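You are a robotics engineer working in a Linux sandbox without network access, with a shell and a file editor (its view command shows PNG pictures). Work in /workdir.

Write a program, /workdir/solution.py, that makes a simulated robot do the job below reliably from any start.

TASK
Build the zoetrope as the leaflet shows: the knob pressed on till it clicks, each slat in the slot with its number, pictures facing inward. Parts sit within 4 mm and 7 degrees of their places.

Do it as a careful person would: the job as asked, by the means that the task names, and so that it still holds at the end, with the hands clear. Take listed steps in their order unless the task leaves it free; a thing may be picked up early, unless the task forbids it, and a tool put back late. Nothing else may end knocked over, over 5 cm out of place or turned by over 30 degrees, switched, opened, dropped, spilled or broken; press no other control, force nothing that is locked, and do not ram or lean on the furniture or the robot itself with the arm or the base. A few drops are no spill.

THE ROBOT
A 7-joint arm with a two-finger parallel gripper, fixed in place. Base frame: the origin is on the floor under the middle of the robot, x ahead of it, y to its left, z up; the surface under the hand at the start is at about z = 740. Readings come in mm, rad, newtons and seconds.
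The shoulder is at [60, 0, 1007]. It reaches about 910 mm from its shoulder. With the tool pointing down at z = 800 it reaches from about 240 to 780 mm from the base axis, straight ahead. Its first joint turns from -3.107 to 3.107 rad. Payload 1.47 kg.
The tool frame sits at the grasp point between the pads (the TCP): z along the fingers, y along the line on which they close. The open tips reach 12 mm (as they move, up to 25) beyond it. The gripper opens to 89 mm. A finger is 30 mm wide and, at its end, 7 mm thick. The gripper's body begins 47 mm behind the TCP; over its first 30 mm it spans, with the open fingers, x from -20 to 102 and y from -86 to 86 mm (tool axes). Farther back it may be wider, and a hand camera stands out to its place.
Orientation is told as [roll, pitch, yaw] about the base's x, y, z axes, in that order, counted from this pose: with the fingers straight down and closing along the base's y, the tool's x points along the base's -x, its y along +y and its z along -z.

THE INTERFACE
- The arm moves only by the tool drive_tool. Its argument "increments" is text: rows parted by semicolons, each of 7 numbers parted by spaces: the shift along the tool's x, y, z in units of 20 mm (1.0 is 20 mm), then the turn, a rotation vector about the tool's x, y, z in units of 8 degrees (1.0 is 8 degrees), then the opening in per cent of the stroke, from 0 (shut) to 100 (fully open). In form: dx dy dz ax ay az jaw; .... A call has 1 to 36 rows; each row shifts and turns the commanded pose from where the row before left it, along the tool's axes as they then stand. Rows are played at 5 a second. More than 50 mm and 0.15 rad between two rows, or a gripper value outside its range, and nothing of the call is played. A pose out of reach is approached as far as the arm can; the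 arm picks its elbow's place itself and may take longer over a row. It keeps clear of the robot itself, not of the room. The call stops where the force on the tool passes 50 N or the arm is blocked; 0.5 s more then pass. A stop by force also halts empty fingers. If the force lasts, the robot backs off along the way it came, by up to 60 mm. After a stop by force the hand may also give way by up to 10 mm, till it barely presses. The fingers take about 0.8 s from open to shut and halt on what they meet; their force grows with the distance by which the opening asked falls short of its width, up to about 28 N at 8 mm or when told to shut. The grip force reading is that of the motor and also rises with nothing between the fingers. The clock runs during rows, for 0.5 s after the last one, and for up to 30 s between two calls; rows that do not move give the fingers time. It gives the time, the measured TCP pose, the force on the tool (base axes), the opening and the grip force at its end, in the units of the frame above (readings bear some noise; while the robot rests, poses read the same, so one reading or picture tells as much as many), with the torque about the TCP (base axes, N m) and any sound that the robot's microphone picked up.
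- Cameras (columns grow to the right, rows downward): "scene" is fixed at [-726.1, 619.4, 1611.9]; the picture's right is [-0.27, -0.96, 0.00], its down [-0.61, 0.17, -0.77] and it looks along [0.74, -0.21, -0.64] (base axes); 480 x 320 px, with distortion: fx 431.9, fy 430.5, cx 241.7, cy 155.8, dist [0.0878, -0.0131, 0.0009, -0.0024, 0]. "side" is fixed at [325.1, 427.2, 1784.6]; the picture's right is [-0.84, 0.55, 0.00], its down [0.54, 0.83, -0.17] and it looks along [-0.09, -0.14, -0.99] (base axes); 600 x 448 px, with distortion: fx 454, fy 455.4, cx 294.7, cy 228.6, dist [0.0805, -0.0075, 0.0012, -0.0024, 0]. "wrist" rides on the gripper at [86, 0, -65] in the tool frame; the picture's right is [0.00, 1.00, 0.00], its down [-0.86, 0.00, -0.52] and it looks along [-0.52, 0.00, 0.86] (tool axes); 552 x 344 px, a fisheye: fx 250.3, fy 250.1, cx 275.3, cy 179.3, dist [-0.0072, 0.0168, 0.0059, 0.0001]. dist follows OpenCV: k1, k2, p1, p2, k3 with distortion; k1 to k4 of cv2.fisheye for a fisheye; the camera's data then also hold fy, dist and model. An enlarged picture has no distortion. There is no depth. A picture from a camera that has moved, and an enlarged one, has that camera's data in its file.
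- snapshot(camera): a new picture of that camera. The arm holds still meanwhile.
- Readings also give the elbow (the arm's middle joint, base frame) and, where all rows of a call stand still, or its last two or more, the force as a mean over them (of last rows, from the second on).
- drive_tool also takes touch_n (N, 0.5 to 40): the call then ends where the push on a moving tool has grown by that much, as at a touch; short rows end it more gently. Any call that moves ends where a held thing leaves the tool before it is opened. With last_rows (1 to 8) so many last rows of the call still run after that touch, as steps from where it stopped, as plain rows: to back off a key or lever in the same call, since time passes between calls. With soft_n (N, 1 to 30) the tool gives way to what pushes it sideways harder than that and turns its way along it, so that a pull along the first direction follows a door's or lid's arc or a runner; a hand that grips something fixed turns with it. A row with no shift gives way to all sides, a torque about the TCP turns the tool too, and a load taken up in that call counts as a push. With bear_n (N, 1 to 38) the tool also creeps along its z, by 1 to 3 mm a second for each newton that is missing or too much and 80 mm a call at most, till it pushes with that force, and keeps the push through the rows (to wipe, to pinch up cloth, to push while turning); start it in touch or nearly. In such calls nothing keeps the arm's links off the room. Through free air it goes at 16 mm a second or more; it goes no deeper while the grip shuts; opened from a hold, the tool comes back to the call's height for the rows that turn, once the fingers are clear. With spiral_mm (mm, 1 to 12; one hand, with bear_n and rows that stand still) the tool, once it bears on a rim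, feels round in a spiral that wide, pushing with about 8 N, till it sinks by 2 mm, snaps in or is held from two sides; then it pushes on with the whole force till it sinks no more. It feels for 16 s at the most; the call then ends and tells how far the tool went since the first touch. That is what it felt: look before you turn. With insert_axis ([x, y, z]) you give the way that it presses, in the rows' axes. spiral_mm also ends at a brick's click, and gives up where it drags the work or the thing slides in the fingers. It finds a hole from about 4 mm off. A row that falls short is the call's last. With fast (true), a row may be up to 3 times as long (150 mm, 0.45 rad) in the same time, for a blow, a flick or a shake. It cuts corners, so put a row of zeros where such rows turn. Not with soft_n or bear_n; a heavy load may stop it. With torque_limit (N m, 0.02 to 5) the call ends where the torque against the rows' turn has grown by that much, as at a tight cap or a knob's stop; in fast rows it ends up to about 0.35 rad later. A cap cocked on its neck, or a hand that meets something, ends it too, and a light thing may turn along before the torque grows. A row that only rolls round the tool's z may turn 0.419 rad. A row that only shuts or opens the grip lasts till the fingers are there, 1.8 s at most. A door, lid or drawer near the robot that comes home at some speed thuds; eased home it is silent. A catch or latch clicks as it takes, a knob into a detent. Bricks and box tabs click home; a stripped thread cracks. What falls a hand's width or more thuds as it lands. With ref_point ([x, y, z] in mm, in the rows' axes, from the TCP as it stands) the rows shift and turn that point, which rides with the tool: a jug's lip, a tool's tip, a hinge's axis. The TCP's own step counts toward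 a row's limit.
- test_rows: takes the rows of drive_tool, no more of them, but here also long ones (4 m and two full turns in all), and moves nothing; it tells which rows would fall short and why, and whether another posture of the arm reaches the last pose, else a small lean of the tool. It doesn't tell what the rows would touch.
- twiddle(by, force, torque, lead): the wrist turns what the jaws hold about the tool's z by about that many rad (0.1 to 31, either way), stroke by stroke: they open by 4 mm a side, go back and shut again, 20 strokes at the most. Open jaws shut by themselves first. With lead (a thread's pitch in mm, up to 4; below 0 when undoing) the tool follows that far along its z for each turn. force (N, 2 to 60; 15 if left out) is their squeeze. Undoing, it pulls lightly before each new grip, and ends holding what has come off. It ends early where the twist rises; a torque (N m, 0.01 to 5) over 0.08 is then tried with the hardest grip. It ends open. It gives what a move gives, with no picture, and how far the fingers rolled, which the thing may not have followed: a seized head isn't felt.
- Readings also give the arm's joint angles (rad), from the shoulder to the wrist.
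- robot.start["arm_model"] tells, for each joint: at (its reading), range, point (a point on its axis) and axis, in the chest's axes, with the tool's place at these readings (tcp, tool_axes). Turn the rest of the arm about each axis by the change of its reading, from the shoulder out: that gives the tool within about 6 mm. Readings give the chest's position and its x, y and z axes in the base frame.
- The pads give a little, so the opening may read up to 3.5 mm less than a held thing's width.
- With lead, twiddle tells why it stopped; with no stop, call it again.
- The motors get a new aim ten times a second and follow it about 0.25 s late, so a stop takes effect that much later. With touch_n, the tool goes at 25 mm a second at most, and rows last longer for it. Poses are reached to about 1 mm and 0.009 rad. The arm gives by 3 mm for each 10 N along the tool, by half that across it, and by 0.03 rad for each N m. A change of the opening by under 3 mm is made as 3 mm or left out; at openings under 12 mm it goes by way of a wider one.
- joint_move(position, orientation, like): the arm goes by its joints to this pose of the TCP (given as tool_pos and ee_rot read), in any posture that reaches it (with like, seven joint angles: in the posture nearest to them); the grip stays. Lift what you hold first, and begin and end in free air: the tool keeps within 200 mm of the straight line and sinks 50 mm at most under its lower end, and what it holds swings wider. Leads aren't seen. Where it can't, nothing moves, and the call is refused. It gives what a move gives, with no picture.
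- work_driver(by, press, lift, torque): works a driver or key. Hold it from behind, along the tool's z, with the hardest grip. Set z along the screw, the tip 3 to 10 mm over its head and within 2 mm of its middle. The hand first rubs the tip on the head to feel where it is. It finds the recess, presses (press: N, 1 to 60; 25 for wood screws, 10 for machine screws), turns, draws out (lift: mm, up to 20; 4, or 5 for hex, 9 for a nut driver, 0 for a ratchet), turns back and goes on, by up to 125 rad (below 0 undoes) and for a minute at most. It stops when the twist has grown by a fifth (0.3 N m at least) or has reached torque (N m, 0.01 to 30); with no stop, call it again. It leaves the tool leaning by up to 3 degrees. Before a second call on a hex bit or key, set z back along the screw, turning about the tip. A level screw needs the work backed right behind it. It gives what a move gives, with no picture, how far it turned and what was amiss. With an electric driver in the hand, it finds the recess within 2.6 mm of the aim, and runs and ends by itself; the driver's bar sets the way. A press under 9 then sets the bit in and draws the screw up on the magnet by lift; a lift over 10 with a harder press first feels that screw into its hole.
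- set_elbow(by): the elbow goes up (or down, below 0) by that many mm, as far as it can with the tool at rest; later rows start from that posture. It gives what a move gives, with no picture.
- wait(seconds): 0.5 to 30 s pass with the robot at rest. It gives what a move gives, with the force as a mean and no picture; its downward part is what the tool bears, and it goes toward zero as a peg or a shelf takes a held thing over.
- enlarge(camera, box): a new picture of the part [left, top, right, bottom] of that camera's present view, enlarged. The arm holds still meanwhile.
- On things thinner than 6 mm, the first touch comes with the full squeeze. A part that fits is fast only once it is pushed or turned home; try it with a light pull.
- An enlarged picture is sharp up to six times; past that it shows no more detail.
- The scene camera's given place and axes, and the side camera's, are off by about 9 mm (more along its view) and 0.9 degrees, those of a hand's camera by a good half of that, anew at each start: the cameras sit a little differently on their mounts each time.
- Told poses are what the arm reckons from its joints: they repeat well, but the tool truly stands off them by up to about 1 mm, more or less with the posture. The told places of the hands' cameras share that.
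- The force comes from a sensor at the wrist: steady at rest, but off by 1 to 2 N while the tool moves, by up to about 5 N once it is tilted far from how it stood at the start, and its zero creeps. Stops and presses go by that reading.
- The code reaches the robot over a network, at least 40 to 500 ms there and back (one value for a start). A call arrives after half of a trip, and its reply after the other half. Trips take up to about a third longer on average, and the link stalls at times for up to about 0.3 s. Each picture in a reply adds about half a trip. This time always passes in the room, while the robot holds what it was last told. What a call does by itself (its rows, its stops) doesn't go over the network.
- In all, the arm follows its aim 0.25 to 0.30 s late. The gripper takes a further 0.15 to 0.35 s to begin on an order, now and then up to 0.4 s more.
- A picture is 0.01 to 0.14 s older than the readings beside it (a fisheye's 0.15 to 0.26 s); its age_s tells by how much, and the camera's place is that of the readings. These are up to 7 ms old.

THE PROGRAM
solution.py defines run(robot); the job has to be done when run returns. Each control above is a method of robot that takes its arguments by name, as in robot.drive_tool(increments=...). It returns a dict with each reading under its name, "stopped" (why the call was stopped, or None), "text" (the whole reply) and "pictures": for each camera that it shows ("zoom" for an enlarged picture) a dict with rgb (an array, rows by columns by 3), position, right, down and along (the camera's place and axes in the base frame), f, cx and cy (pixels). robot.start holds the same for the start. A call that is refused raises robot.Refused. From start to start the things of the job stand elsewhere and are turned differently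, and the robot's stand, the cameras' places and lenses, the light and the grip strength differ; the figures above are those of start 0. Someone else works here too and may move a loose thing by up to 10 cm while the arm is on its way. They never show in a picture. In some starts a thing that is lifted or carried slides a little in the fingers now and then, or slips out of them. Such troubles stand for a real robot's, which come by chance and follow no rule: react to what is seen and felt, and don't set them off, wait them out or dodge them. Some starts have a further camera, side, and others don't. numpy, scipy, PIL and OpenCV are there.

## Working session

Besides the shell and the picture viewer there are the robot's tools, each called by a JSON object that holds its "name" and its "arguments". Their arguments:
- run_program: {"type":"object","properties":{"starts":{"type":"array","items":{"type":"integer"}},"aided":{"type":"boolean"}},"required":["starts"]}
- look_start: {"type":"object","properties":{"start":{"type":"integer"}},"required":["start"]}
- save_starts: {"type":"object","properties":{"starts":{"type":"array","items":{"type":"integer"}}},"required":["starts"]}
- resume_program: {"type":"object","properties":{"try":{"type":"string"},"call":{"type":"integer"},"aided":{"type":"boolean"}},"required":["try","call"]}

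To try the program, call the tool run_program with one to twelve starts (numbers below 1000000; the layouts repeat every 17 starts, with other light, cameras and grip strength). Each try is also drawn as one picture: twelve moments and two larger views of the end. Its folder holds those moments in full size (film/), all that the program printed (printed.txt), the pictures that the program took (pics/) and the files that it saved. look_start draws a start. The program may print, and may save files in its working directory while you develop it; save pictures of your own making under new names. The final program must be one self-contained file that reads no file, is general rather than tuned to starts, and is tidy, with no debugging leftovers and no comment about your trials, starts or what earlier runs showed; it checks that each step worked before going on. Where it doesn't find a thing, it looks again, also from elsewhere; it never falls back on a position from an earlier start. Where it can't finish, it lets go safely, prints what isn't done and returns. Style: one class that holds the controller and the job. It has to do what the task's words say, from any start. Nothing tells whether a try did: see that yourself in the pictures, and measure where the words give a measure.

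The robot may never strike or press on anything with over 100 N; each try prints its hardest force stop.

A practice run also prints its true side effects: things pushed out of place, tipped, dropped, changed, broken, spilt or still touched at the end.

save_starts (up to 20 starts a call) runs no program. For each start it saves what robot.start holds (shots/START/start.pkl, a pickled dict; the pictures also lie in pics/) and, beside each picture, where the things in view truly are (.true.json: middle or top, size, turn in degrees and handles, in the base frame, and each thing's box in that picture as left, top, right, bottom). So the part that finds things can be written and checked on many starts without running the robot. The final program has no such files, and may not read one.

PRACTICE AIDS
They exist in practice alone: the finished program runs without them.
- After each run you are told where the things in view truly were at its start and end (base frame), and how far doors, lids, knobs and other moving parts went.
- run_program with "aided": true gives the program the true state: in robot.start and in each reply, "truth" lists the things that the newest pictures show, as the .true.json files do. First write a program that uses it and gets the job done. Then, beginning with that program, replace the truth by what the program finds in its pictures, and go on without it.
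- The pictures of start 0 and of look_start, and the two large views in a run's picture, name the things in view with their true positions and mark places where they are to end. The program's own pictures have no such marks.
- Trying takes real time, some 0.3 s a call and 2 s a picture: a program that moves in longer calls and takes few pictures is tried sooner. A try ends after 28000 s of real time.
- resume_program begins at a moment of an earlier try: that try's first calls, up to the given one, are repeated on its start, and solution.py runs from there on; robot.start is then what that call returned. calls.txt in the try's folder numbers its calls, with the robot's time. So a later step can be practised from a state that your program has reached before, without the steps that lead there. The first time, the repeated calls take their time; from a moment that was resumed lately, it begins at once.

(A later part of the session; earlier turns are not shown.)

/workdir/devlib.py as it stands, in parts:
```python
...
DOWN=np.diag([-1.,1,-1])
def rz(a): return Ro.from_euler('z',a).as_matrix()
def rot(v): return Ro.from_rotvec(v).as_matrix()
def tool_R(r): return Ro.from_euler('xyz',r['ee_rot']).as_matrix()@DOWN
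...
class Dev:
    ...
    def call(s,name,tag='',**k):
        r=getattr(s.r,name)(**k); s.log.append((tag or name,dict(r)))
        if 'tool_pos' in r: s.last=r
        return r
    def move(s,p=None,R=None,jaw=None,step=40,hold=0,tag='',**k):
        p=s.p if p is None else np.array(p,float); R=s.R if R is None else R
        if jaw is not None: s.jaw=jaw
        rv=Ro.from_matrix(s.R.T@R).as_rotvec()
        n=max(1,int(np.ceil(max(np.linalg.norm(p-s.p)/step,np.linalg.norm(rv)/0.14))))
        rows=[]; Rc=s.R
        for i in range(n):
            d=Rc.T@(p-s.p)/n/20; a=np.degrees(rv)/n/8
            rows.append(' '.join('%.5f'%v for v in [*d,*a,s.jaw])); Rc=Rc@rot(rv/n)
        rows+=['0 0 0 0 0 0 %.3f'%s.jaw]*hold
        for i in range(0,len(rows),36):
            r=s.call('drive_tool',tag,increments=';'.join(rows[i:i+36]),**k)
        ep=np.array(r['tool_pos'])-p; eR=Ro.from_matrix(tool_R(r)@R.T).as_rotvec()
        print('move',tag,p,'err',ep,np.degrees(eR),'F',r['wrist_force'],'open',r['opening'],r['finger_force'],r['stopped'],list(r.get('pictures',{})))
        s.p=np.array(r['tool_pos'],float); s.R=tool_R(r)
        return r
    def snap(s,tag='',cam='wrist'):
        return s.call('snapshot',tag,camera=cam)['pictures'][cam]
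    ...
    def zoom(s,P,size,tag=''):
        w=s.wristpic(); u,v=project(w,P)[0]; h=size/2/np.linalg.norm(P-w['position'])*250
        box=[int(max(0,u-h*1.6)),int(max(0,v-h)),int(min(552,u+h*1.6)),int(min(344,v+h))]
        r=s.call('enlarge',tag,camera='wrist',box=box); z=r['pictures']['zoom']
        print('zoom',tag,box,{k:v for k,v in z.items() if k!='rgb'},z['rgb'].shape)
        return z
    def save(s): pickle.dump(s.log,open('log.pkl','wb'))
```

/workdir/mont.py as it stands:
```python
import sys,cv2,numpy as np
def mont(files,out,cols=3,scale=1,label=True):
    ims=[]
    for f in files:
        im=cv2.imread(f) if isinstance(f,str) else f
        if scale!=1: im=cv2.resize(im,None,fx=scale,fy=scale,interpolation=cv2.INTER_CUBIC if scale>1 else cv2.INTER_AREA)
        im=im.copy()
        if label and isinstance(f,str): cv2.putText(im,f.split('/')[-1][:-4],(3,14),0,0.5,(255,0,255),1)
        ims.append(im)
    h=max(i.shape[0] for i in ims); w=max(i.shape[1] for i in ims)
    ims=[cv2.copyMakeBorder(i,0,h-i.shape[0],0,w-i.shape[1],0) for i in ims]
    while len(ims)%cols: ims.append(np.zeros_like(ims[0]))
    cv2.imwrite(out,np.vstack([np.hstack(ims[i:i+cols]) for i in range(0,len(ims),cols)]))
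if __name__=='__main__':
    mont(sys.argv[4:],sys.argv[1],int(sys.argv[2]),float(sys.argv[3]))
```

```bash
cd /workdir; head -60 runs/004_start2/printed.txt | cut -c1-260; ls runs/004_start2 runs/004_start2/pics | grep -v json | tr '\n' ' '; python3 mont.py v/m.png 4 0.85 runs/004_start2/pics/*zoom*.png
```

```text
{'name': 'thrust collar', 'centre': [334.0, 535.0, 754.0], 'size': [22.0, 22.0, 10.0], 'yaw': 60.0, 'tilt': 0, 'foot_top_z': [749.0, 759.0]}
move  [ 330.  450. 1000.] err [0.2 0.7 0.5] [0.12 0.04 0.09] F [0.1, 0.0, 0.2] open 88.8 0.1 None []
t: 2.3
tool_pos: [330.2, 450.7, 1000.5]
ee_rot: [0.002, -0.001, 0.787]
wrist_force: [0.1, 0.0, 0.2]
ft_torque: [0.01, 0.01, 0.0]
opening: 88.8
finger_force: 0.1
joint angles: [1.271, 0.169, -0.262, 1.744, 0.047, 1.23, -2.932]
elbow: [101.8, 91.0, 1287.0]
joints allow a turn about the tool's z of: [6.109, -0.175]
chest position: [0.1, 0.2, 1007.2]
chest axes: [[1.0, 0.0, 0.0], [0.0, 1.0, 0.0], [0.0, 0.0, 1.0]]
move  [334. 535. 920.] err [ 1.1 -0.3 -0.4] [-0.12 -0.04 -0.11] F [0.3, 0.5, 0.0] open 88.8 0.0 None []
move  [334. 535. 810.] err [-0.6  0.3  0.8] [ 0.16 -0.    0.  ] F [-0.1, 0.2, 0.1] open 88.8 0.1 None []
zoom collar [220, 163, 327, 230] {'position': array([272.8, 474.7, 875.6]), 'right': array([-0.71,  0.71,  0.  ]), 'down': array([0.6 , 0.6 , 0.52]), 'along': array([ 0.36,  0.37, -0.85]), 'f': 1253.0, 'cx': 285.7, 'cy': 186.5, 'age_s': 0.205} (552, 552, 3)
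move  [334. 535. 920.] err [-0.6 -0.1 -1.2] [0. 0. 0.] F [0.1, 0.3, -0.2] open 88.8 0.1 None []
move  [248. 373. 920.] err [0.1 0.3 1.2] [0. 0. 0.] F [0.5, 0.3, -0.3] open 88.8 0.1 None []
move  [248. 373. 810.] err [-0.2 -1.   0. ] [-0.08  0.08  0.  ] F [-0.2, -0.3, 0.2] open 88.8 0.1 None []
zoom bearing [222, 164, 329, 231] {'position': array([187.3, 311.7, 875. ]), 'right': array([-0.71,  0.71,  0.  ]), 'down': array([0.6 , 0.6 , 0.52]), 'along': array([ 0.36,  0.37, -0.86]), 'f': 1253.0, 'cx': 274.8, 'cy': 181.4, 'age_s': 0.205} (552, 552, 3)
move  [248. 373. 920.] err [ 0.1  0.9 -0.9] [ 0.08 -0.08 -0.  ] F [0.4, 0.3, -0.1] open 88.8 0.1 None []
move  [ 57. 600. 920.] err [ 0.7 -0.4  0. ] [0. 0. 0.] F [0.1, 0.2, 0.2] open 88.8 0.1 None []
move  [ 57. 600. 810.] err [-1.2  0.5  0.1] [0. 0. 0.] F [0.1, 0.4, -0.1] open 88.8 0.1 None []
zoom weight [192, 147, 353, 248] {'position': array([ -4.8, 540.2, 875. ]), 'right': array([-0.71,  0.71,  0.  ]), 'down': array([0.6 , 0.6 , 0.52]), 'along': array([ 0.36,  0.37, -0.85]), 'f': 805.5, 'cx': 286.2, 'cy': 212.1, 'age_s': 0.199} (552, 552, 3)
move  [ 57. 600. 920.] err [ 0.1 -0.3 -0.9] [0. 0. 0.] F [0.3, 0.0, -0.3] open 88.8 0.2 None []
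move  [163. 522. 920.] err [-0.5 -0.4  0.2] [0.08 0.08 0.06] F [-0.4, -0.2, 0.2] open 88.8 0.2 None []
move  [163. 522. 810.] err [1.3 0.5 1.2] [-0.08 -0.08 -0.  ] F [-0.2, 0.2, 0.2] open 88.8 0.1 None []
zoom sleeve [221, 162, 330, 230] {'position': array([103.3, 461.8, 875.8]), 'right': array([-0.71,  0.71,  0.  ]), 'down': array([0.6 , 0.6 , 0.52]), 'along': array([ 0.36,  0.37, -0.85]), 'f': 1229.0, 'cx': 274.6, 'cy': 190.7, 'age_s': 0.206} (552, 552, 3)
move  [163. 522. 920.] err [-0.8 -1.3 -1. ] [0. 0. 0.] F [-0.2, 0.3, -0.1] open 88.8 0.0 None []
move  [215. 452. 920.] err [-0.4  0.8  0.4] [0.16 0.   0.  ] F [0.1, 0.3, 0.1] open 88.8 0.0 None []
move  [215. 452. 810.] err [ 0.4 -0.4  1.1] [-0.16 -0.   -0.  ] F [-0.3, 0.2, 0.2] open 88.8 0.1 None []
zoom knob [154, 122, 397, 274] {'position': array([154.6, 391. , 875.1]), 'right': array([-0.71,  0.71,  0.  ]), 'down': array([0.6 , 0.6 , 0.52]), 'along': array([ 0.36,  0.37, -0.86]), 'f': 495.0, 'cx': 275.2, 'cy': 231.2, 'age_s': 0.217} (552, 552, 3)
move  [215. 452. 920.] err [-0.7 -0.3 -0.5] [ 0.08 -0.08 -0.  ] F [0.1, 0.5, -0.1] open 88.8 0.1 None []
move  [194.79 734.79 913.  ] err [  3.81 -41.49  -0.3 ] [-0.08  0.08  0.  ] F [0.4, -0.1, 0.3] open 88.8 0.1 None []
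zoom tt [151, 93, 459, 285] {'position': array([137.6, 632.9, 977.3]), 'right': array([-0.71,  0.71,  0.  ]), 'down': array([0.61, 0.6 , 0.52]), 'along': array([ 0.36,  0.37, -0.86]), 'f': 355.6, 'cx': 206.5, 'cy': 255.5, 'age_s': 0.208} (552, 552, 3)
move  [194.79 734.79 833.  ] err [  2.41 -38.89  69.8 ] [0. 0. 0.] F [0.2, 0.3, 0.1] open 88.8 0.1 None []
zoom tt [256, 164, 352, 224] {'position': array([136.8, 635.5, 967.9]), 'right': array([-0.71,  0.71,  0.  ]), 'down': array([0.61, 0.6 , 0.52]), 'along': array([ 0.36,  0.37, -0.85]), 'f': 1386.8, 'cx': 107.8, 'cy': 190.2, 'age_s': 0.223} (552, 552, 3)
zoom tt [253, 76, 365, 146] {'position': array([136.8, 635.5, 968. ]), 'right': array([-0.71,  0.71,  0.  ]), 'down': array([0.61, 0.6 , 0.52]), 'along': array([ 0.36,  0.37, -0.85]), 'f': 1117.1, 'cx': 106.1, 'cy': 608.1, 'age_s': 0.216} (552, 552, 3)
zoom tt [172, 164, 266, 223] {'position': array([136.8, 635.5, 968. ]), 'right': array([-0.71,  0.71,  0.  ]), 'down': array([0.61, 0.6 , 0.52]), 'along': array([ 0.36,  0.37, -0.85]), 'f': 1360.8, 'cx': 602.7, 'cy': 192.6, 'age_s': 0.21} (552, 552, 3)
move  [194.79 734.79 933.  ] err [  2.71 -39.19 -28.8 ] [0. 0. 0.] F [0.1, 0.2, -0.3] open 88.8 0.0 None []
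move  [400. 500. 930.] err [-0.9  1.1 -1.4] [0.08 0.08 0.  ] F [-0.5, 0.5, 0.2] open 88.8 0.1 None []
move  [484. 350. 909.] err [-0.2 -0.1  1.7] [0. 0. 0.] F [0.0, 0.3, -0.1] open 88.8 0.0 None []
move  [484. 350. 869.] err [ 0.8 -1.5  0.4] [ 0.08 -0.08  0.  ] F [0.3, 0.0, 0.0] open 88.8 0.0 None []
zoom slat [147, 95, 407, 258] {'position': array([424.3, 288.1, 934.4]), 'right': array([-0.71,  0.71,  0.  ]), 'down': array([0.6 , 0.6 , 0.52]), 'along': array([ 0.36,  0.37, -0.85]), 'f': 461.6, 'cx': 271.4, 'cy': 282.3, 'age_s': 0.205} (552, 552, 3)
zoom slat [226, 123, 326, 185] {'position': array([424.3, 288.1, 934.4]), 'right': array([-0.71,  0.71,  0.  ]), 'down': array([0.6 , 0.6 , 0.52]), 'along': array([ 0.36,  0.37, -0.85]), 'f': 1339.1, 'cx': 272.1, 'cy': 415.7, 'age_s': 0.199} (552, 552, 3)
move  [484. 350. 959.] err [ 0.2 -0.1 -0.1] [0. 0. 0.] F [0.2, -0.1, -0.2] open 88.8 0.0 None []
move  [484.2 349.9 958.9] err [0.1 0.4 0. ] [-0.08  0.08 -0.  ] F [0.4, -0.2, 0.0] open 88.8 0.1 None []
move  [484.3 350.3 958.9] err [0. 0. 0.] [0. 0. 0.] F [0.4, -0.2, 0.2] open 70.7 0.0 None []
move  [484.3 350.3 958.9] err [0. 0. 0.] [0. 0. 0.] F [0.3, 0.0, -0.1] open 52.8 0.1 None []
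move  [484.3 350.3 958.9] err [0. 0. 0.] [0. 0. 0.] F [0.5, 0.0, 0.3] open 36.0 0.0 None []
move  [484.3 350.3 958.9] err [0. 0. 0.] [0. 0. 0.] F [0.2, 0.0, 0.0] open 17.9 0.0 None []
move  [484.3 350.3 958.9] err [0. 0. 0.] [0. 0. 0.] F [0.2, -0.1, -0.1] open 8.0 0.0 None []
move  [484.3 350.3 958.9] err [0. 0. 0.] [0. 0. 0.] F [0.2, 0.0, 0.1] open 0.0 22.0 None []
runs/004_start2: calls.txt film film.png log.pkl pics printed.txt solution.py  runs/004_start2/pics: 000_scene.png 000_side.png 000_wrist.png 002_wrist.png 006_wrist.png 007_zoom.png 012_wrist.png 013_zoom.png 018_wrist.png 019_zoom.png 024_wrist.png 025_zoom.png 030_wrist.png 031_zoom.png 034_wrist.png 035_zoom.png 038_wrist.png 039_zoom.png 040_zoom.png 041_zoom.png 045_wrist.png 048_wrist.png 049_zoom.png 051_zoom.png 054_wrist.png 057_wrist.png 059_wrist.png 061_wrist.png 064_wrist.png 066_wrist.png 068_wrist.png 
```

View /workdir/v/m.png

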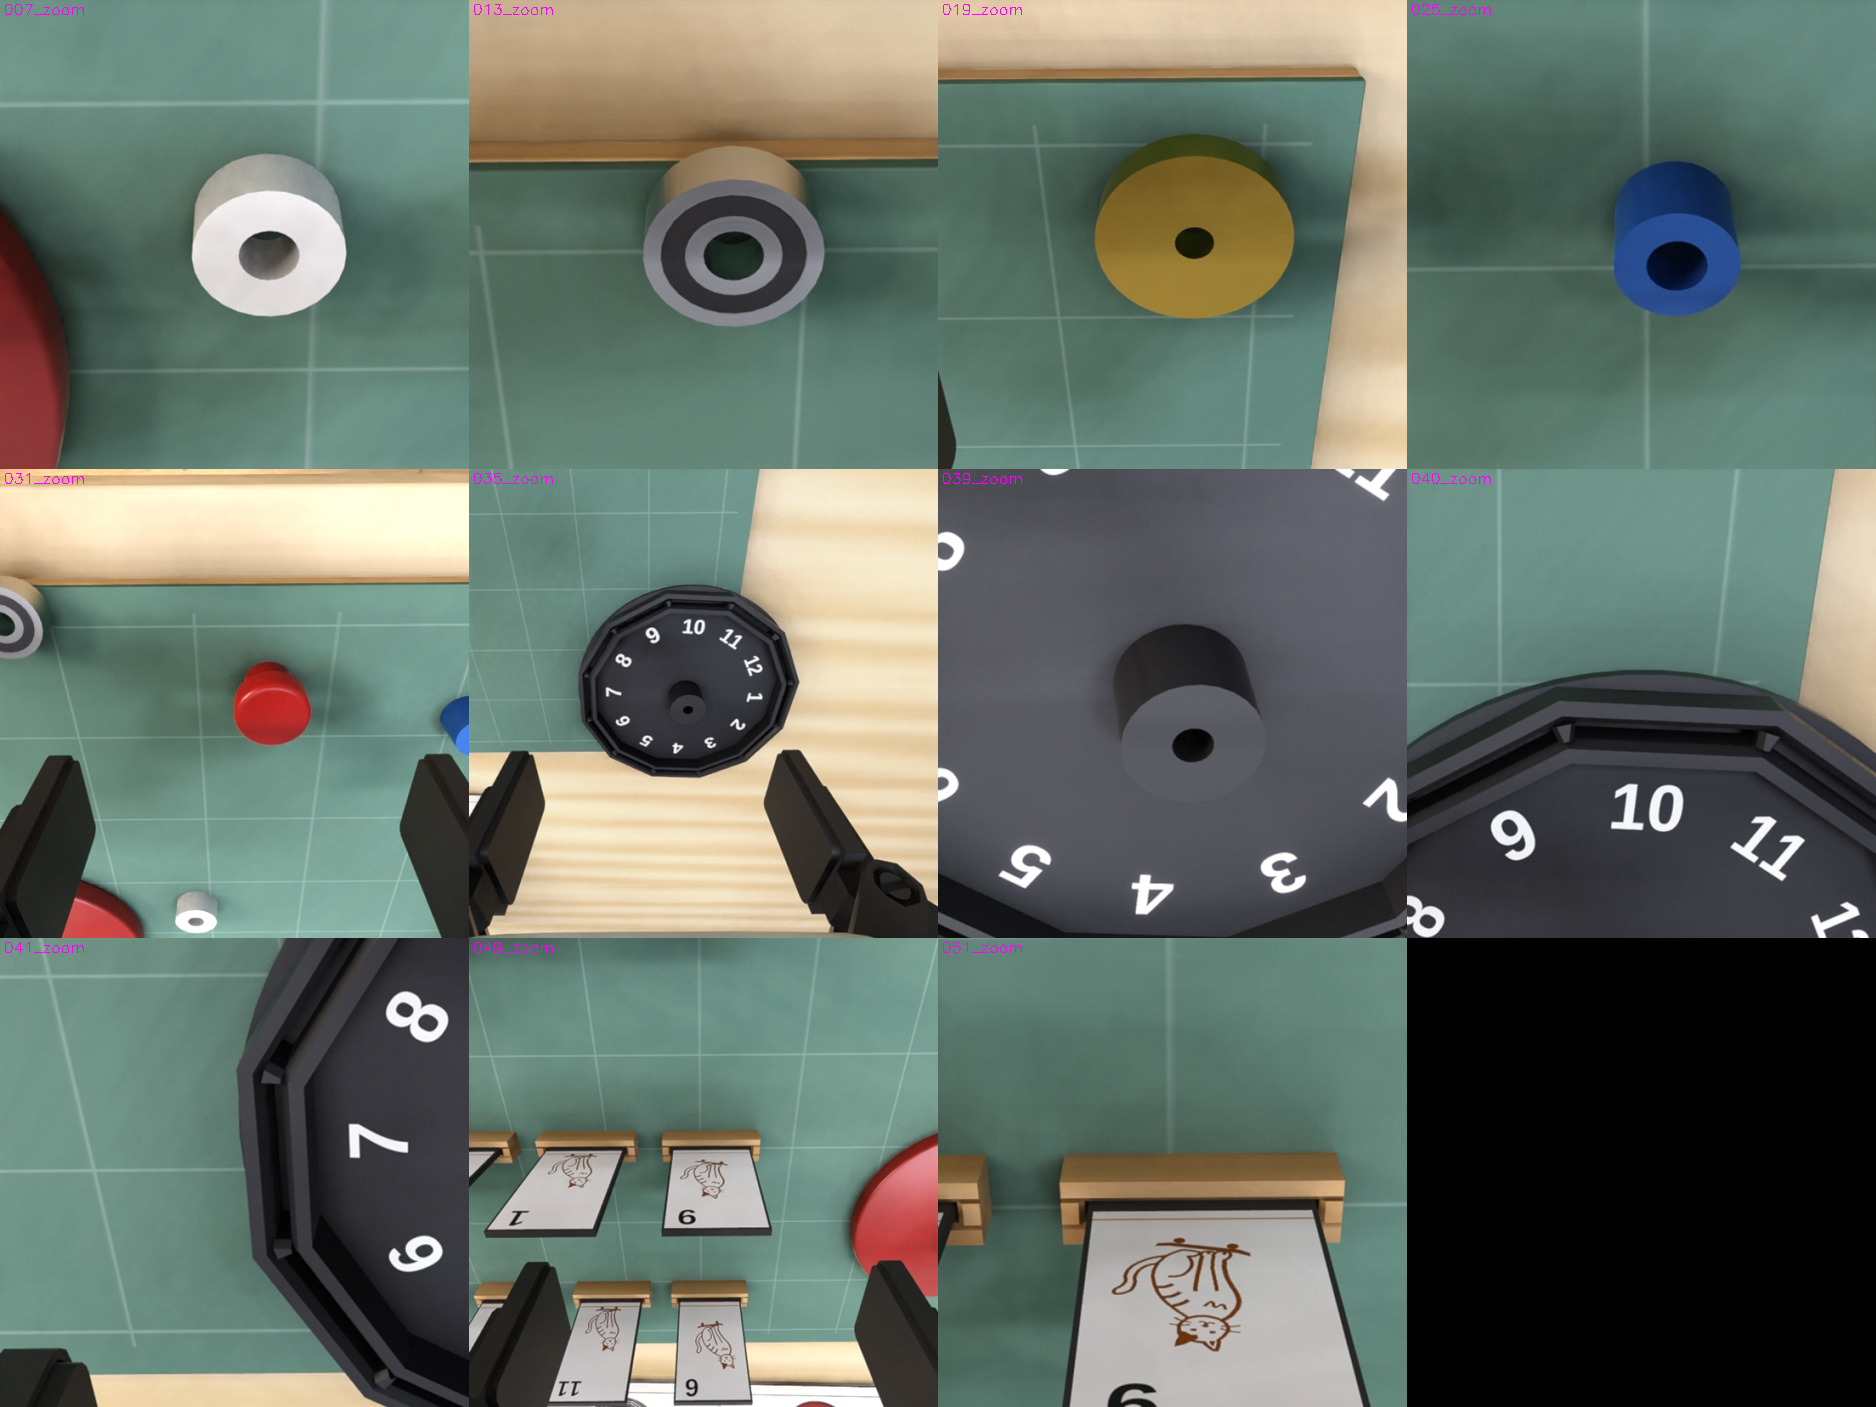

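```bash
cd /workdir; P=runs/004_start2/pics; python3 mont.py v/m.png 3 1.1 $P/002_wrist.png $P/045_wrist.png $P/054_wrist.png $P/059_wrist.png $P/064_wrist.png $P/068_wrist.png; cat runs/004_start2/calls.txt | head -8; python3 -c "
import pickle
L=pickle.load(open('runs/004_start2/log.pkl','rb'))
print(L[2][1]['text']); print(L[2][1].keys()); print(L[6][1]['text'],L[6][1].keys()); print([ (t['name']) for t in L[2][1]['truth']])
for t,r in L:
    if 'tool_pos' in r and (r['stopped'] or 'short' in r['text']): print(r['text'])
"
```

```text
1 2.3 s drive_tool
2 2.4 s snapshot
3 3.8 s drive_tool
4 5.9 s drive_tool
5 6.1 s snapshot
6 6.4 s enlarge
7 8.6 s drive_tool
8 11.1 s drive_tool
taken
dict_keys(['stopped', 'text', 'taken', 'truth', 'pictures'])
5.01 times; it has an f, cx and cy of its own dict_keys(['stopped', 'text', '5.01 times; it has an f, cx and cy of its own', 'truth', 'pictures'])
['thrust collar', 'ball bearing', 'hub weight', 'spacer sleeve', 'slotted turntable', 'picture slat one', 'picture slat two', 'picture slat three', 'picture slat four', 'picture slat five', 'picture slat six', 'picture slat seven', 'picture slat eight', 'picture slat nine', 'picture slat ten', 'picture slat eleven']
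t: 33.7
tool_pos: [198.6, 693.3, 912.7]
ee_rot: [0.002, -0.002, 0.786]
wrist_force: [0.4, -0.1, 0.3]
ft_torque: [0.0, 0.07, 0.0]
opening: 88.8
finger_force: 0.1
joint angles: [1.391, 1.131, -0.079, 0.449, 0.072, 1.562, -2.567]
elbow: [114.9, 282.0, 1084.0]
out of reach, approached as far as the arm can: row 7 (row 7: the arm is stretched; short by 6.0 mm and 0.0 rad)
joints allow a turn about the tool's z of: [5.76, -0.524]
chest position: [0.1, 0.1, 1007.2]
chest axes: [[1.0, 0.0, 0.0], [0.0, 1.0, 0.0], [0.0, 0.0, 1.0]]
t: 35.2
tool_pos: [197.2, 695.9, 902.8]
ee_rot: [0.002, -0.002, 0.786]
wrist_force: [0.2, 0.3, 0.1]
ft_torque: [-0.05, 0.04, 0.0]
opening: 88.8
finger_force: 0.1
joint angles: [1.395, 1.136, -0.077, 0.468, 0.07, 1.536, -2.567]
elbow: [114.0, 283.1, 1083.1]
out of reach, approached as far as the arm can: row 1 (row 1: the arm is stretched; short by 21.0 mm and 0.0 rad)
joints allow a turn about the tool's z of: [5.76, -0.524]
chest position: [0.1, 0.1, 1007.2]
chest axes: [[1.0, 0.0, 0.0], [0.0, 1.0, 0.0], [0.0, 0.0, 1.0]]
t: 37.2
tool_pos: [197.5, 695.6, 904.2]
ee_rot: [0.002, -0.002, 0.786]
wrist_force: [0.1, 0.2, -0.3]
ft_torque: [-0.04, 0.03, -0.01]
opening: 88.8
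finger_force: 0.0
joint angles: [1.395, 1.138, -0.077, 0.461, 0.07, 1.541, -2.566]
elbow: [115.0, 282.8, 1083.0]
out of reach, approached as far as the arm can: row 1 (row 1: the arm is stretched; short by 24.0 mm and 0.0 rad)
joints allow a turn about the tool's z of: [5.76, -0.524]
chest position: [0.1, 0.1, 1007.2]
chest axes: [[1.0, 0.0, 0.0], [0.0, 1.0, 0.0], [0.0, 0.0, 1.0]]
```

View /workdir/v/m.png

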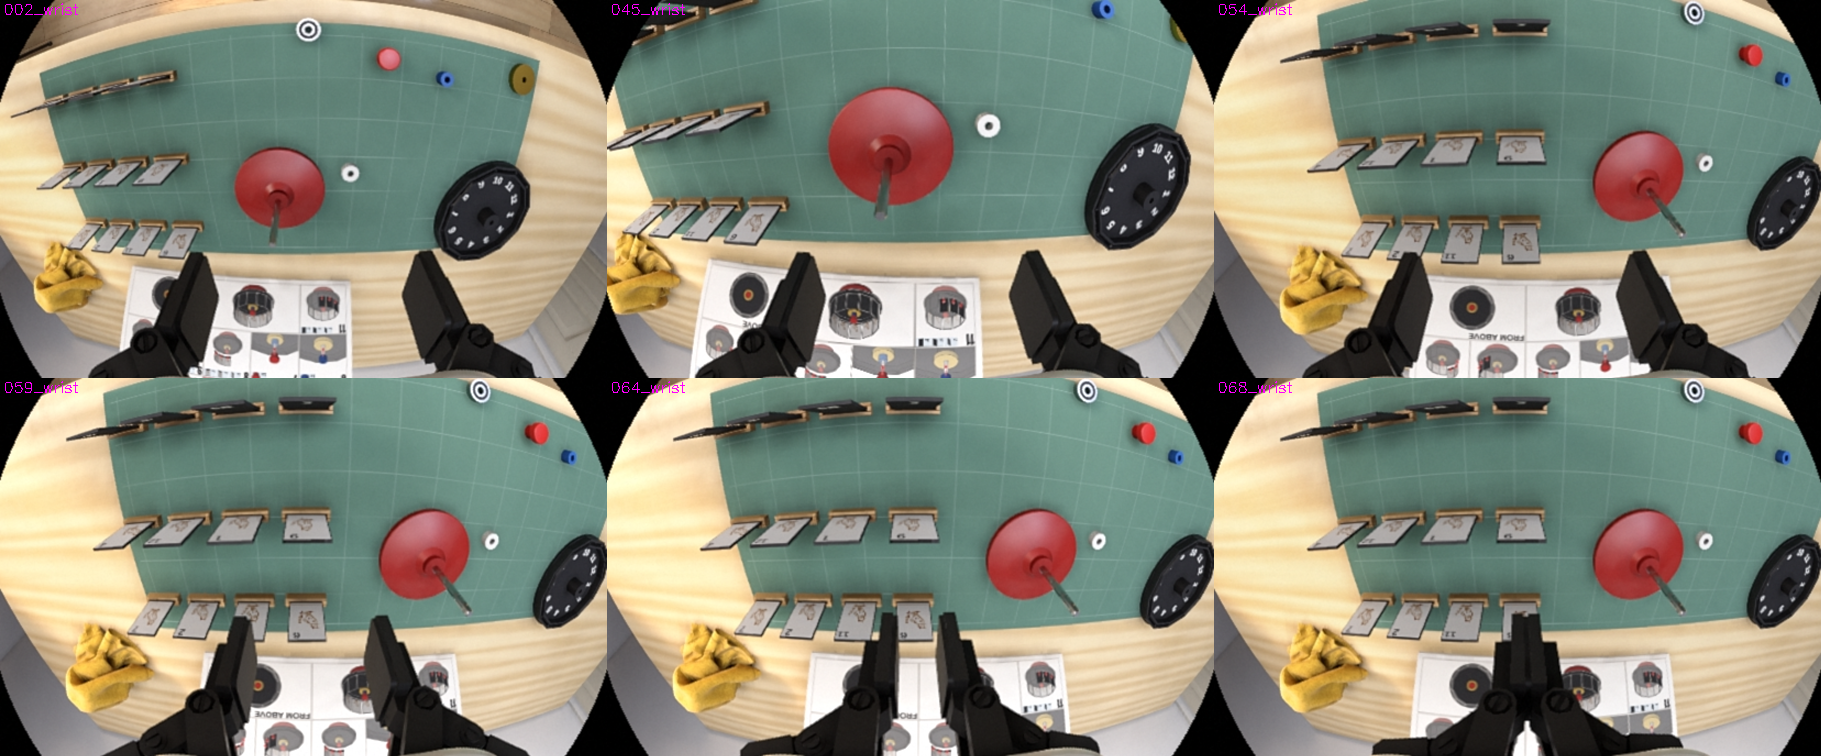

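```bash
cd /workdir
python3 - <<'E'
s=open('/workdir/devlib.py').read()
s=s.replace("s.p=np.array(r['tool_pos'],float); s.R=tool_R(r)\n        return r","s.p,s.R=p,R\n        if r['stopped'] or 'out of reach' in r['text']: s.p=np.array(r['tool_pos'],float); s.R=tool_R(r); print(r['text'])\n        return r")
s=s.replace("        print('zoom',tag,box,{k:v for k,v in z.items() if k!='rgb'},z['rgb'].shape)\n","")
s=s.replace("box=[int(max(0,u-h*1.6)),int(max(0,v-h)),int(min(552,u+h*1.6)),int(min(344,v+h))]","box=[int(max(0,u-h)),int(max(0,v-h)),int(min(552,u+h)),int(min(344,v+h))]")
s+='''
def pose(yaw,lean=0,roll=0):
    """yaw: direction (deg) in which the camera stands from the tool; lean>0: fingers point toward that side"""
    return rz(np.radians(yaw+180))@DOWN@rot([0,np.radians(lean),0])@rot([np.radians(roll),0,0])
def jmove(d,p,R,like=None):
    k=dict(position=[float(v) for v in p],orientation=[float(v) for v in Ro.from_matrix(R@DOWN).as_euler('xyz')])
    if like is not None: k['like']=like
    r=d.call('joint_move',**k); d.p=np.array(p,float); d.R=R; print(r['text']); return r
def aim(d,P,dist,R,off=(0,0)):
    """put the camera so that P is on its axis"""
    a=R@np.array([-.517,0,.856]); return np.array(P)-a*dist-R@np.array([86,0,-65])
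'''
open('/workdir/devlib.py','w').write(s)
E
cat devlib.py > solution.py; cat >> solution.py <<'E'
def run(robot):
    d=Dev(robot)
    T={t['name']:t for t in robot.start['truth']}
    jmove(d,[400,100,1000],pose(0),[0.3,0,0,1.9,0,1.3,0.3])
    d.snap('over')
    C=np.array(T['thrust collar']['centre'],float)+[0,0,5]
    R=pose(20)
    p=aim(d,C,150,R)
    d.move([p[0]+60,p[1],1000],R); d.move(p+[60,0,0]); d.move(p)
    def rep(tag):
        z=d.zoom(C,45,tag); Rt=tool_R(d.last)
        print('   ',tag,d.last['tool_pos'],d.last['ee_rot'],'cam in tool',Rt.T@(z['position']-d.last['tool_pos']),np.round(z['along'],4).tolist(),d.last['joint angles'])
    rep('a'); d.call('wait',seconds=1); rep('wait'); d.call('wait',seconds=1); rep('wait')
    for i in range(5):
        d.move(d.p+[0.3,0,0]); rep('x')
    for i in range(5):
        d.move(d.p+[0,-0.3,0]); rep('y')
    for i in range(3):
        d.move(d.p+[0,0,0.3]); rep('z')
    for v in [[20,0,0],[-20,0,0],[0,20,0],[0,-20,0],[0,0,20]]:
        d.move(p+v); d.move(p,hold=2); rep('back')
    d.save()
E
```

```text
(no output)
```

{"name": "run_program", "arguments": {"starts": [8], "aided": true}}

```text
start 8: the program ran to its end; ended at 34 s after 51 calls; force stops 0; side effects: none; picture: runs/005_start8/film.png
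truly, at the start (base frame, mm): thrust collar middle [284.0, 251.0, 754.0], turned 58.0 degrees; ball bearing middle [605.0, 174.0, 753.0], turned -81.0 degrees; hub weight middle [305.0, 336.0, 754.0], turned 88.0 degrees; spacer sleeve middle [282.0, 116.0, 756.0], turned 6.0 degrees; slotted turntable middle [495.0, 345.0, 763.0], turned -90.0 degrees; picture slat one middle [440.0, -109.0, 789.0], turned -90.0 degrees; picture slat two middle [550.0, -173.0, 789.0], turned -90.0 degrees; picture slat three middle [330.0, -45.0, 789.0], turned -90.0 degrees; picture slat four middle [440.0, -237.0, 789.0], turned -90.0 degrees; picture slat five middle [330.0, -173.0, 789.0], turned -90.0 degrees; picture slat six middle [550.0, -45.0, 789.0], turned -90.0 degrees; picture slat seven middle [550.0, -237.0, 789.0], turned -90.0 degrees; picture slat eight middle [330.0, -237.0, 789.0], turned -90.0 degrees; picture slat nine middle [440.0, -45.0, 789.0], turned -90.0 degrees; picture slat ten middle [330.0, -109.0, 789.0], turned -90.0 degrees; picture slat eleven middle [550.0, -109.0, 789.0], turned -90.0 degrees
truly, at the end (base frame, mm): thrust collar middle [284.0, 251.0, 754.0], turned 58.0 degrees; ball bearing middle [605.0, 174.0, 753.0], turned -81.0 degrees; hub weight middle [305.0, 336.0, 754.0], turned 88.0 degrees; spacer sleeve middle [282.0, 116.0, 756.0], turned 6.0 degrees; slotted turntable middle [495.0, 345.0, 763.0], turned -90.0 degrees; picture slat one middle [440.0, -109.0, 789.0], turned -90.0 degrees; picture slat two middle [550.0, -173.0, 789.0], turned -90.0 degrees; picture slat three middle [330.0, -45.0, 789.0], turned -90.0 degrees; picture slat four middle [440.0, -237.0, 789.0], turned -90.0 degrees; picture slat five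 middle [330.0, -173.0, 789.0], turned -90.0 degrees; picture slat six middle [550.0, -45.0, 789.0], turned -90.0 degrees; picture slat seven middle [550.0, -237.0, 789.0], turned -90.0 degrees; picture slat eight middle [330.0, -237.0, 789.0], turned -90.0 degrees; picture slat nine middle [440.0, -45.0, 789.0], turned -90.0 degrees; picture slat ten middle [330.0, -109.0, 789.0], turned -90.0 degrees; picture slat eleven middle [550.0, -109.0, 789.0], turned -90.0 degrees
.56 246.61 823.  ] err [ 0.24 -0.21 -0.4 ] [ 0.11  0.04 -0.2 ] F [0.1, -0.2, 0.0] open 88.7 0.1 None []
    z [277.8, 246.4, 822.6] [-0.002, 0.0, -2.796] cam in tool [ 85.62  -0.02 -65.  ] [-0.4877, -0.1767, -0.8549] [0.452, -0.222, 0.415, 2.73, 0.155, 0.621, 0.386]
move  [277.56 246.61 823.3 ] err [ 0.44 -0.11  0.5 ] [ 0.11  0.04 -0.2 ] F [0.5, -0.1, 0.2] open 88.7 0.0 None []
    z [278.0, 246.5, 823.8] [-0.002, 0.0, -2.796] cam in tool [ 85.46   0.14 -65.  ] [-0.4875, -0.1766, -0.8552] [0.452, -0.225, 0.414, 2.728, 0.155, 0.625, 0.384]
move  [296.06 248.11 822.4 ] err [0.94 0.39 0.6 ] [ 0.07  0.15 -0.2 ] F [-0.2, 0.2, 0.3] open 88.7 0.0 None []
move  [276.06 248.11 822.4 ] err [ 0.24 -0.21  0.2 ] [ 0.11  0.04 -0.2 ] F [-0.1, 0.2, 0.4] open 88.7 0.0 None []
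    back [276.3, 247.9, 822.6] [-0.002, 0.0, -2.796] cam in tool [ 85.56   0.17 -64.6 ] [-0.4877, -0.1768, -0.8549] [0.454, -0.22, 0.419, 2.73, 0.155, 0.62, 0.391]
move  [256.06 248.11 822.4 ] err [ 0.24 -0.41  0.1 ] [ 0.09 -0.09 -0.2 ] F [-0.2, 0.0, 0.2] open 88.7 0.0 None []
move  [276.06 248.11 822.4 ] err [ 0.44 -0.21 -0.3 ] [ 0.05  0.02 -0.2 ] F [-0.3, 0.1, -0.1] open 88.7 0.1 None []
    back [276.5, 247.9, 822.1] [-0.001, 0.0, -2.796] cam in tool [ 85.37   0.17 -64.9 ] [-0.4878, -0.1768, -0.8549] [0.454, -0.22, 0.421, 2.73, 0.157, 0.62, 0.391]
move  [276.06 268.11 822.4 ] err [-0.06 -0.01  0.  ] [ 0.   0.  -0.2] F [0.2, 0.4, 0.1] open 88.7 0.0 None []
move  [276.06 248.11 822.4 ] err [ 0.34 -0.21 -0.2 ] [ 0.05  0.02 -0.2 ] F [0.0, 0.0, 0.1] open 88.7 0.0 None []
    back [276.4, 247.9, 822.2] [-0.001, 0.0, -2.796] cam in tool [ 85.4    0.07 -64.9 ] [-0.4877, -0.1768, -0.855] [0.452, -0.22, 0.422, 2.73, 0.157, 0.62, 0.391]
move  [276.06 228.11 822.4 ] err [-0.36 -0.31  0.2 ] [ 0.16  0.06 -0.2 ] F [0.1, 0.3, 0.1] open 88.7 0.1 None []
move  [276.06 248.11 822.4 ] err [-0.16  0.29 -0.1 ] [ 0.05  0.02 -0.2 ] F [-0.2, 0.1, -0.1] open 88.7 0.0 None []
    back [275.9, 248.4, 822.3] [-0.001, 0.0, -2.796] cam in tool [ 85.56  -0.08 -65.1 ] [-0.4877, -0.1769, -0.8549] [0.452, -0.22, 0.424, 2.728, 0.157, 0.62, 0.393]
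move  [276.06 248.11 842.4 ] err [-0.36 -0.11  0.7 ] [ 0.05  0.02 -0.08] F [-0.3, 0.1, 0.2] open 88.7 0.1 None []
move  [276.06 248.11 822.4 ] err [-0.46 -0.21  0.  ] [ 0.05  0.02 -0.2 ] F [0.1, -0.1, 0.2] open 88.7 0.1 None []
    back [275.6, 247.9, 822.4] [-0.001, 0.0, -2.796] cam in tool [ 85.72   0.08 -65.1 ] [-0.4878, -0.1765, -0.8549] [0.452, -0.222, 0.424, 2.73, 0.159, 0.621, 0.391]
```

```bash
cd /workdir; R=$(ls -d runs/* | tail -1); grep -v '^move' $R/printed.txt | cut -c1-200; python3 - <<E
import pickle,numpy as np,cv2
from devlib import *
L=pickle.load(open('$R/log.pkl','rb'))
for t,r in L:
    if 'tool_pos' in r: last=r
    z=r.get('pictures',{}).get('zoom')
    if z is None: continue
    im=z['rgb'].astype(float); w=np.clip((im[:,:,0]-150)/30,0,1)
    n,lab,st,c=cv2.connectedComponentsWithStats((w>0.5).astype(np.uint8)); k=1+np.argmin(np.hypot(*(c[1:]-276).T)+1000*(st[1:,4]<5000))
    u,v=c[k]; ray=z['along']+z['right']*(u-z['cx'])/z['f']+z['down']*(v-z['cy'])/z['f']
    P=z['position']+ray*(759-z['position'][2])/ray[2]
    print(t,P,'cam',z['position'],'tool',last['tool_pos'],'cam-P',z['position']-P, st[k,4],z['f'])
E
```

```text
t: 3.9
tool_pos: [399.5, 100.0, 1000.1]
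ee_rot: [-0.005, -0.002, 3.136]
wrist_force: [0.1, 0.4, 0.1]
ft_torque: [-0.05, 0.02, 0.0]
opening: 88.7
finger_force: 0.0
joint angles: [0.19, -0.415, 0.08, 2.349, 0.04, 1.208, 0.255]
elbow: [-10.0, -9.0, 1296.0]
chest position: [0.1, -0.2, 1006.9]
chest axes: [[1.0, 0.0, 0.0], [0.0, 1.0, 0.0], [0.0, 0.0, 1.0]]
    a [276.1, 247.6, 822.7] [0.0, 0.001, -2.794] cam in tool [ 85.31   0.15 -65.01] [-0.486, -0.1773, -0.8558] [0.456, -0.223, 0.419, 2.731, 0.155, 0.62, 0.393]
    wait [276.5, 247.7, 822.7] [-0.002, 0.0, -2.796] cam in tool [ 85.34  -0.12 -64.8 ] [-0.4877, -0.1767, -0.855] [0.456, -0.222, 0.419, 2.728, 0.155, 0.621, 0.391]
    wait [276.5, 247.7, 822.7] [-0.002, 0.0, -2.796] cam in tool [ 85.34  -0.12 -64.9 ] [-0.4876, -0.1767, -0.855] [0.456, -0.222, 0.419, 2.728, 0.155, 0.621, 0.391]
    x [276.5, 247.7, 822.7] [-0.002, 0.0, -2.796] cam in tool [ 85.34  -0.12 -64.9 ] [-0.4876, -0.1767, -0.855] [0.456, -0.222, 0.419, 2.728, 0.155, 0.621, 0.391]
    x [276.5, 247.7, 822.7] [-0.002, 0.0, -2.796] cam in tool [ 85.34  -0.12 -64.9 ] [-0.4876, -0.1767, -0.855] [0.456, -0.222, 0.419, 2.728, 0.155, 0.621, 0.391]
    x [276.5, 247.7, 822.7] [-0.002, 0.0, -2.796] cam in tool [ 85.34  -0.12 -64.9 ] [-0.4876, -0.1767, -0.855] [0.456, -0.222, 0.419, 2.728, 0.155, 0.621, 0.391]
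    x [277.5, 248.4, 822.7] [-0.002, 0.0, -2.796] cam in tool [ 85.41  -0.31 -65.  ] [-0.4877, -0.1768, -0.855] [0.454, -0.216, 0.419, 2.724, 0.154, 0.621, 0.393]
    x [278.2, 247.9, 822.6] [-0.002, 0.0, -2.796] cam in tool [ 85.37   0.1  -64.9 ] [-0.4879, -0.1766, -0.8548] [0.452, -0.218, 0.417, 2.726, 0.154, 0.621, 0.389]
    y [278.1, 247.9, 822.6] [-0.002, 0.0, -2.796] cam in tool [ 85.46   0.14 -64.9 ] [-0.4878, -0.1768, -0.8548] [0.452, -0.218, 0.417, 2.726, 0.154, 0.621, 0.389]
    y [278.1, 247.9, 822.6] [-0.002, 0.0, -2.796] cam in tool [ 85.46   0.14 -64.9 ] [-0.4878, -0.1768, -0.8548] [0.452, -0.218, 0.417, 2.726, 0.154, 0.621, 0.389]
    y [278.1, 247.9, 822.6] [-0.002, 0.0, -2.796] cam in tool [ 85.46   0.14 -64.9 ] [-0.4878, -0.1768, -0.8548] [0.452, -0.218, 0.417, 2.726, 0.154, 0.621, 0.389]
    y [277.2, 247.1, 822.8] [-0.002, 0.0, -2.796] cam in tool [ 85.47  -0.18 -64.9 ] [-0.4876, -0.1767, -0.855] [0.454, -0.222, 0.417, 2.728, 0.155, 0.621, 0.387]
    y [277.9, 246.3, 822.6] [-0.002, 0.0, -2.796] cam in tool [ 85.53  -0.05 -65.  ] [-0.4878, -0.1766, -0.8549] [0.452, -0.222, 0.414, 2.73, 0.155, 0.621, 0.386]
    z [277.8, 246.4, 822.6] [-0.002, 0.0, -2.796] cam in tool [ 85.62  -0.02 -65.  ] [-0.4877, -0.1767, -0.8549] [0.452, -0.222, 0.415, 2.73, 0.155, 0.621, 0.386]
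    z [277.8, 246.4, 822.6] [-0.002, 0.0, -2.796] cam in tool [ 85.62  -0.02 -65.  ] [-0.4877, -0.1767, -0.8549] [0.452, -0.222, 0.415, 2.73, 0.155, 0.621, 0.386]
    z [278.0, 246.5, 823.8] [-0.002, 0.0, -2.796] cam in tool [ 85.46   0.14 -65.  ] [-0.4875, -0.1766, -0.8552] [0.452, -0.225, 0.414, 2.728, 0.155, 0.625, 0.384]
    back [276.3, 247.9, 822.6] [-0.002, 0.0, -2.796] cam in tool [ 85.56   0.17 -64.6 ] [-0.4877, -0.1768, -0.8549] [0.454, -0.22, 0.419, 2.73, 0.155, 0.62, 0.391]
    back [276.5, 247.9, 822.1] [-0.001, 0.0, -2.796] cam in tool [ 85.37   0.17 -64.9 ] [-0.4878, -0.1768, -0.8549] [0.454, -0.22, 0.421, 2.73, 0.157, 0.62, 0.391]
    back [276.4, 247.9, 822.2] [-0.001, 0.0, -2.796] cam in tool [ 85.4    0.07 -64.9 ] [-0.4877, -0.1768, -0.855] [0.452, -0.22, 0.422, 2.73, 0.157, 0.62, 0.391]
    back [275.9, 248.4, 822.3] [-0.001, 0.0, -2.796] cam in tool [ 85.56  -0.08 -65.1 ] [-0.4877, -0.1769, -0.8549] [0.452, -0.22, 0.424, 2.728, 0.157, 0.62, 0.393]
    back [275.6, 247.9, 822.4] [-0.001, 0.0, -2.796] cam in tool [ 85.72   0.08 -65.1 ] [-0.4878, -0.1765, -0.8549] [0.452, -0.222, 0.424, 2.73, 0.159, 0.621, 0.391]
a [286.15 252.33 759.  ] cam [356.3 276.5 887.8] tool [276.1, 247.6, 822.7] cam-P [ 70.15  24.17 128.8 ] 34796 1809.9
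wait [287.49 252.46 759.  ] cam [356.8 276.6 887.5] tool [276.5, 247.7, 822.7] cam-P [ 69.31  24.14 128.5 ] 34517 1834.2
wait [293.12 254.18 759.  ] cam [356.8 276.6 887.6] tool [276.5, 247.7, 822.7] cam-P [ 63.68  22.42 128.6 ] 13663 1834.2
x [274.1  251.42 759.  ] cam [356.8 276.6 887.6] tool [276.5, 247.7, 822.7] cam-P [ 82.7   25.18 128.6 ] 174791 1834.2
x [287.22 251.98 759.  ] cam [356.8 276.6 887.6] tool [276.5, 247.7, 822.7] cam-P [ 69.58  24.62 128.6 ] 37386 1834.2
x [287.18 251.73 759.  ] cam [356.8 276.6 887.6] tool [276.5, 247.7, 822.7] cam-P [ 69.62  24.87 128.6 ] 38703 1834.2
x [287.08 251.68 759.  ] cam [357.8 277.5 887.7] tool [277.5, 248.4, 822.7] cam-P [ 70.72  25.82 128.7 ] 37736 1812.9
x [287.35 252.21 759.  ] cam [358.6 276.6 887.5] tool [278.2, 247.9, 822.6] cam-P [ 71.25  24.39 128.5 ] 34006 1812.9
y [287.11 252.44 759.  ] cam [358.6 276.6 887.5] tool [278.1, 247.9, 822.6] cam-P [ 71.49  24.16 128.5 ] 33949 1812.9
y [288.05 253.83 759.  ] cam [358.6 276.6 887.5] tool [278.1, 247.9, 822.6] cam-P [ 70.55  22.77 128.5 ] 26446 1812.9
y [272.87 250.79 759.  ] cam [358.6 276.6 887.5] tool [278.1, 247.9, 822.6] cam-P [ 85.73  25.81 128.5 ] 153828 1812.9
y [273.76 251.65 759.  ] cam [357.6 276.1 887.7] tool [277.2, 247.1, 822.8] cam-P [ 83.84  24.45 128.7 ] 172358 1809.9
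y [286.82 252.21 759.  ] cam [358.4 275.2 887.6] tool [277.9, 246.3, 822.6] cam-P [ 71.58  22.99 128.6 ] 36065 1809.9
z [286.89 251.59 759.  ] cam [358.4 275.3 887.6] tool [277.8, 246.4, 822.6] cam-P [ 71.51  23.71 128.6 ] 39297 1812.9
z [287.68 253.88 759.  ] cam [358.4 275.3 887.6] tool [277.8, 246.4, 822.6] cam-P [ 70.72  21.42 128.6 ] 28264 1812.9
z [272.82 251.64 759.  ] cam [358.5 275.2 888.8] tool [278.0, 246.5, 823.8] cam-P [ 85.68  23.56 129.8 ] 135848 1834.2
back [273.77 252.04 759.  ] cam [356.9 276.6 887.2] tool [276.3, 247.9, 822.6] cam-P [ 83.13  24.56 128.2 ] 151963 1809.9
back [287.23 252.   759.  ] cam [356.9 276.6 887. ] tool [276.5, 247.9, 822.1] cam-P [ 69.67  24.6  128.  ] 36703 1809.9
back [287.35 251.65 759.  ] cam [356.8 276.7 887.1] tool [276.4, 247.9, 822.2] cam-P [ 69.45  25.05 128.1 ] 38858 1809.9
back [287.84 252.07 759.  ] cam [356.4 277.4 887.4] tool [275.9, 248.4, 822.3] cam-P [ 68.56  25.33 128.4 ] 35307 1809.9
back [287.68 251.76 759.  ] cam [356.3 276.8 887.5] tool [275.6, 247.9, 822.4] cam-P [ 68.62  25.04 128.5 ] 38073 1809.9
```

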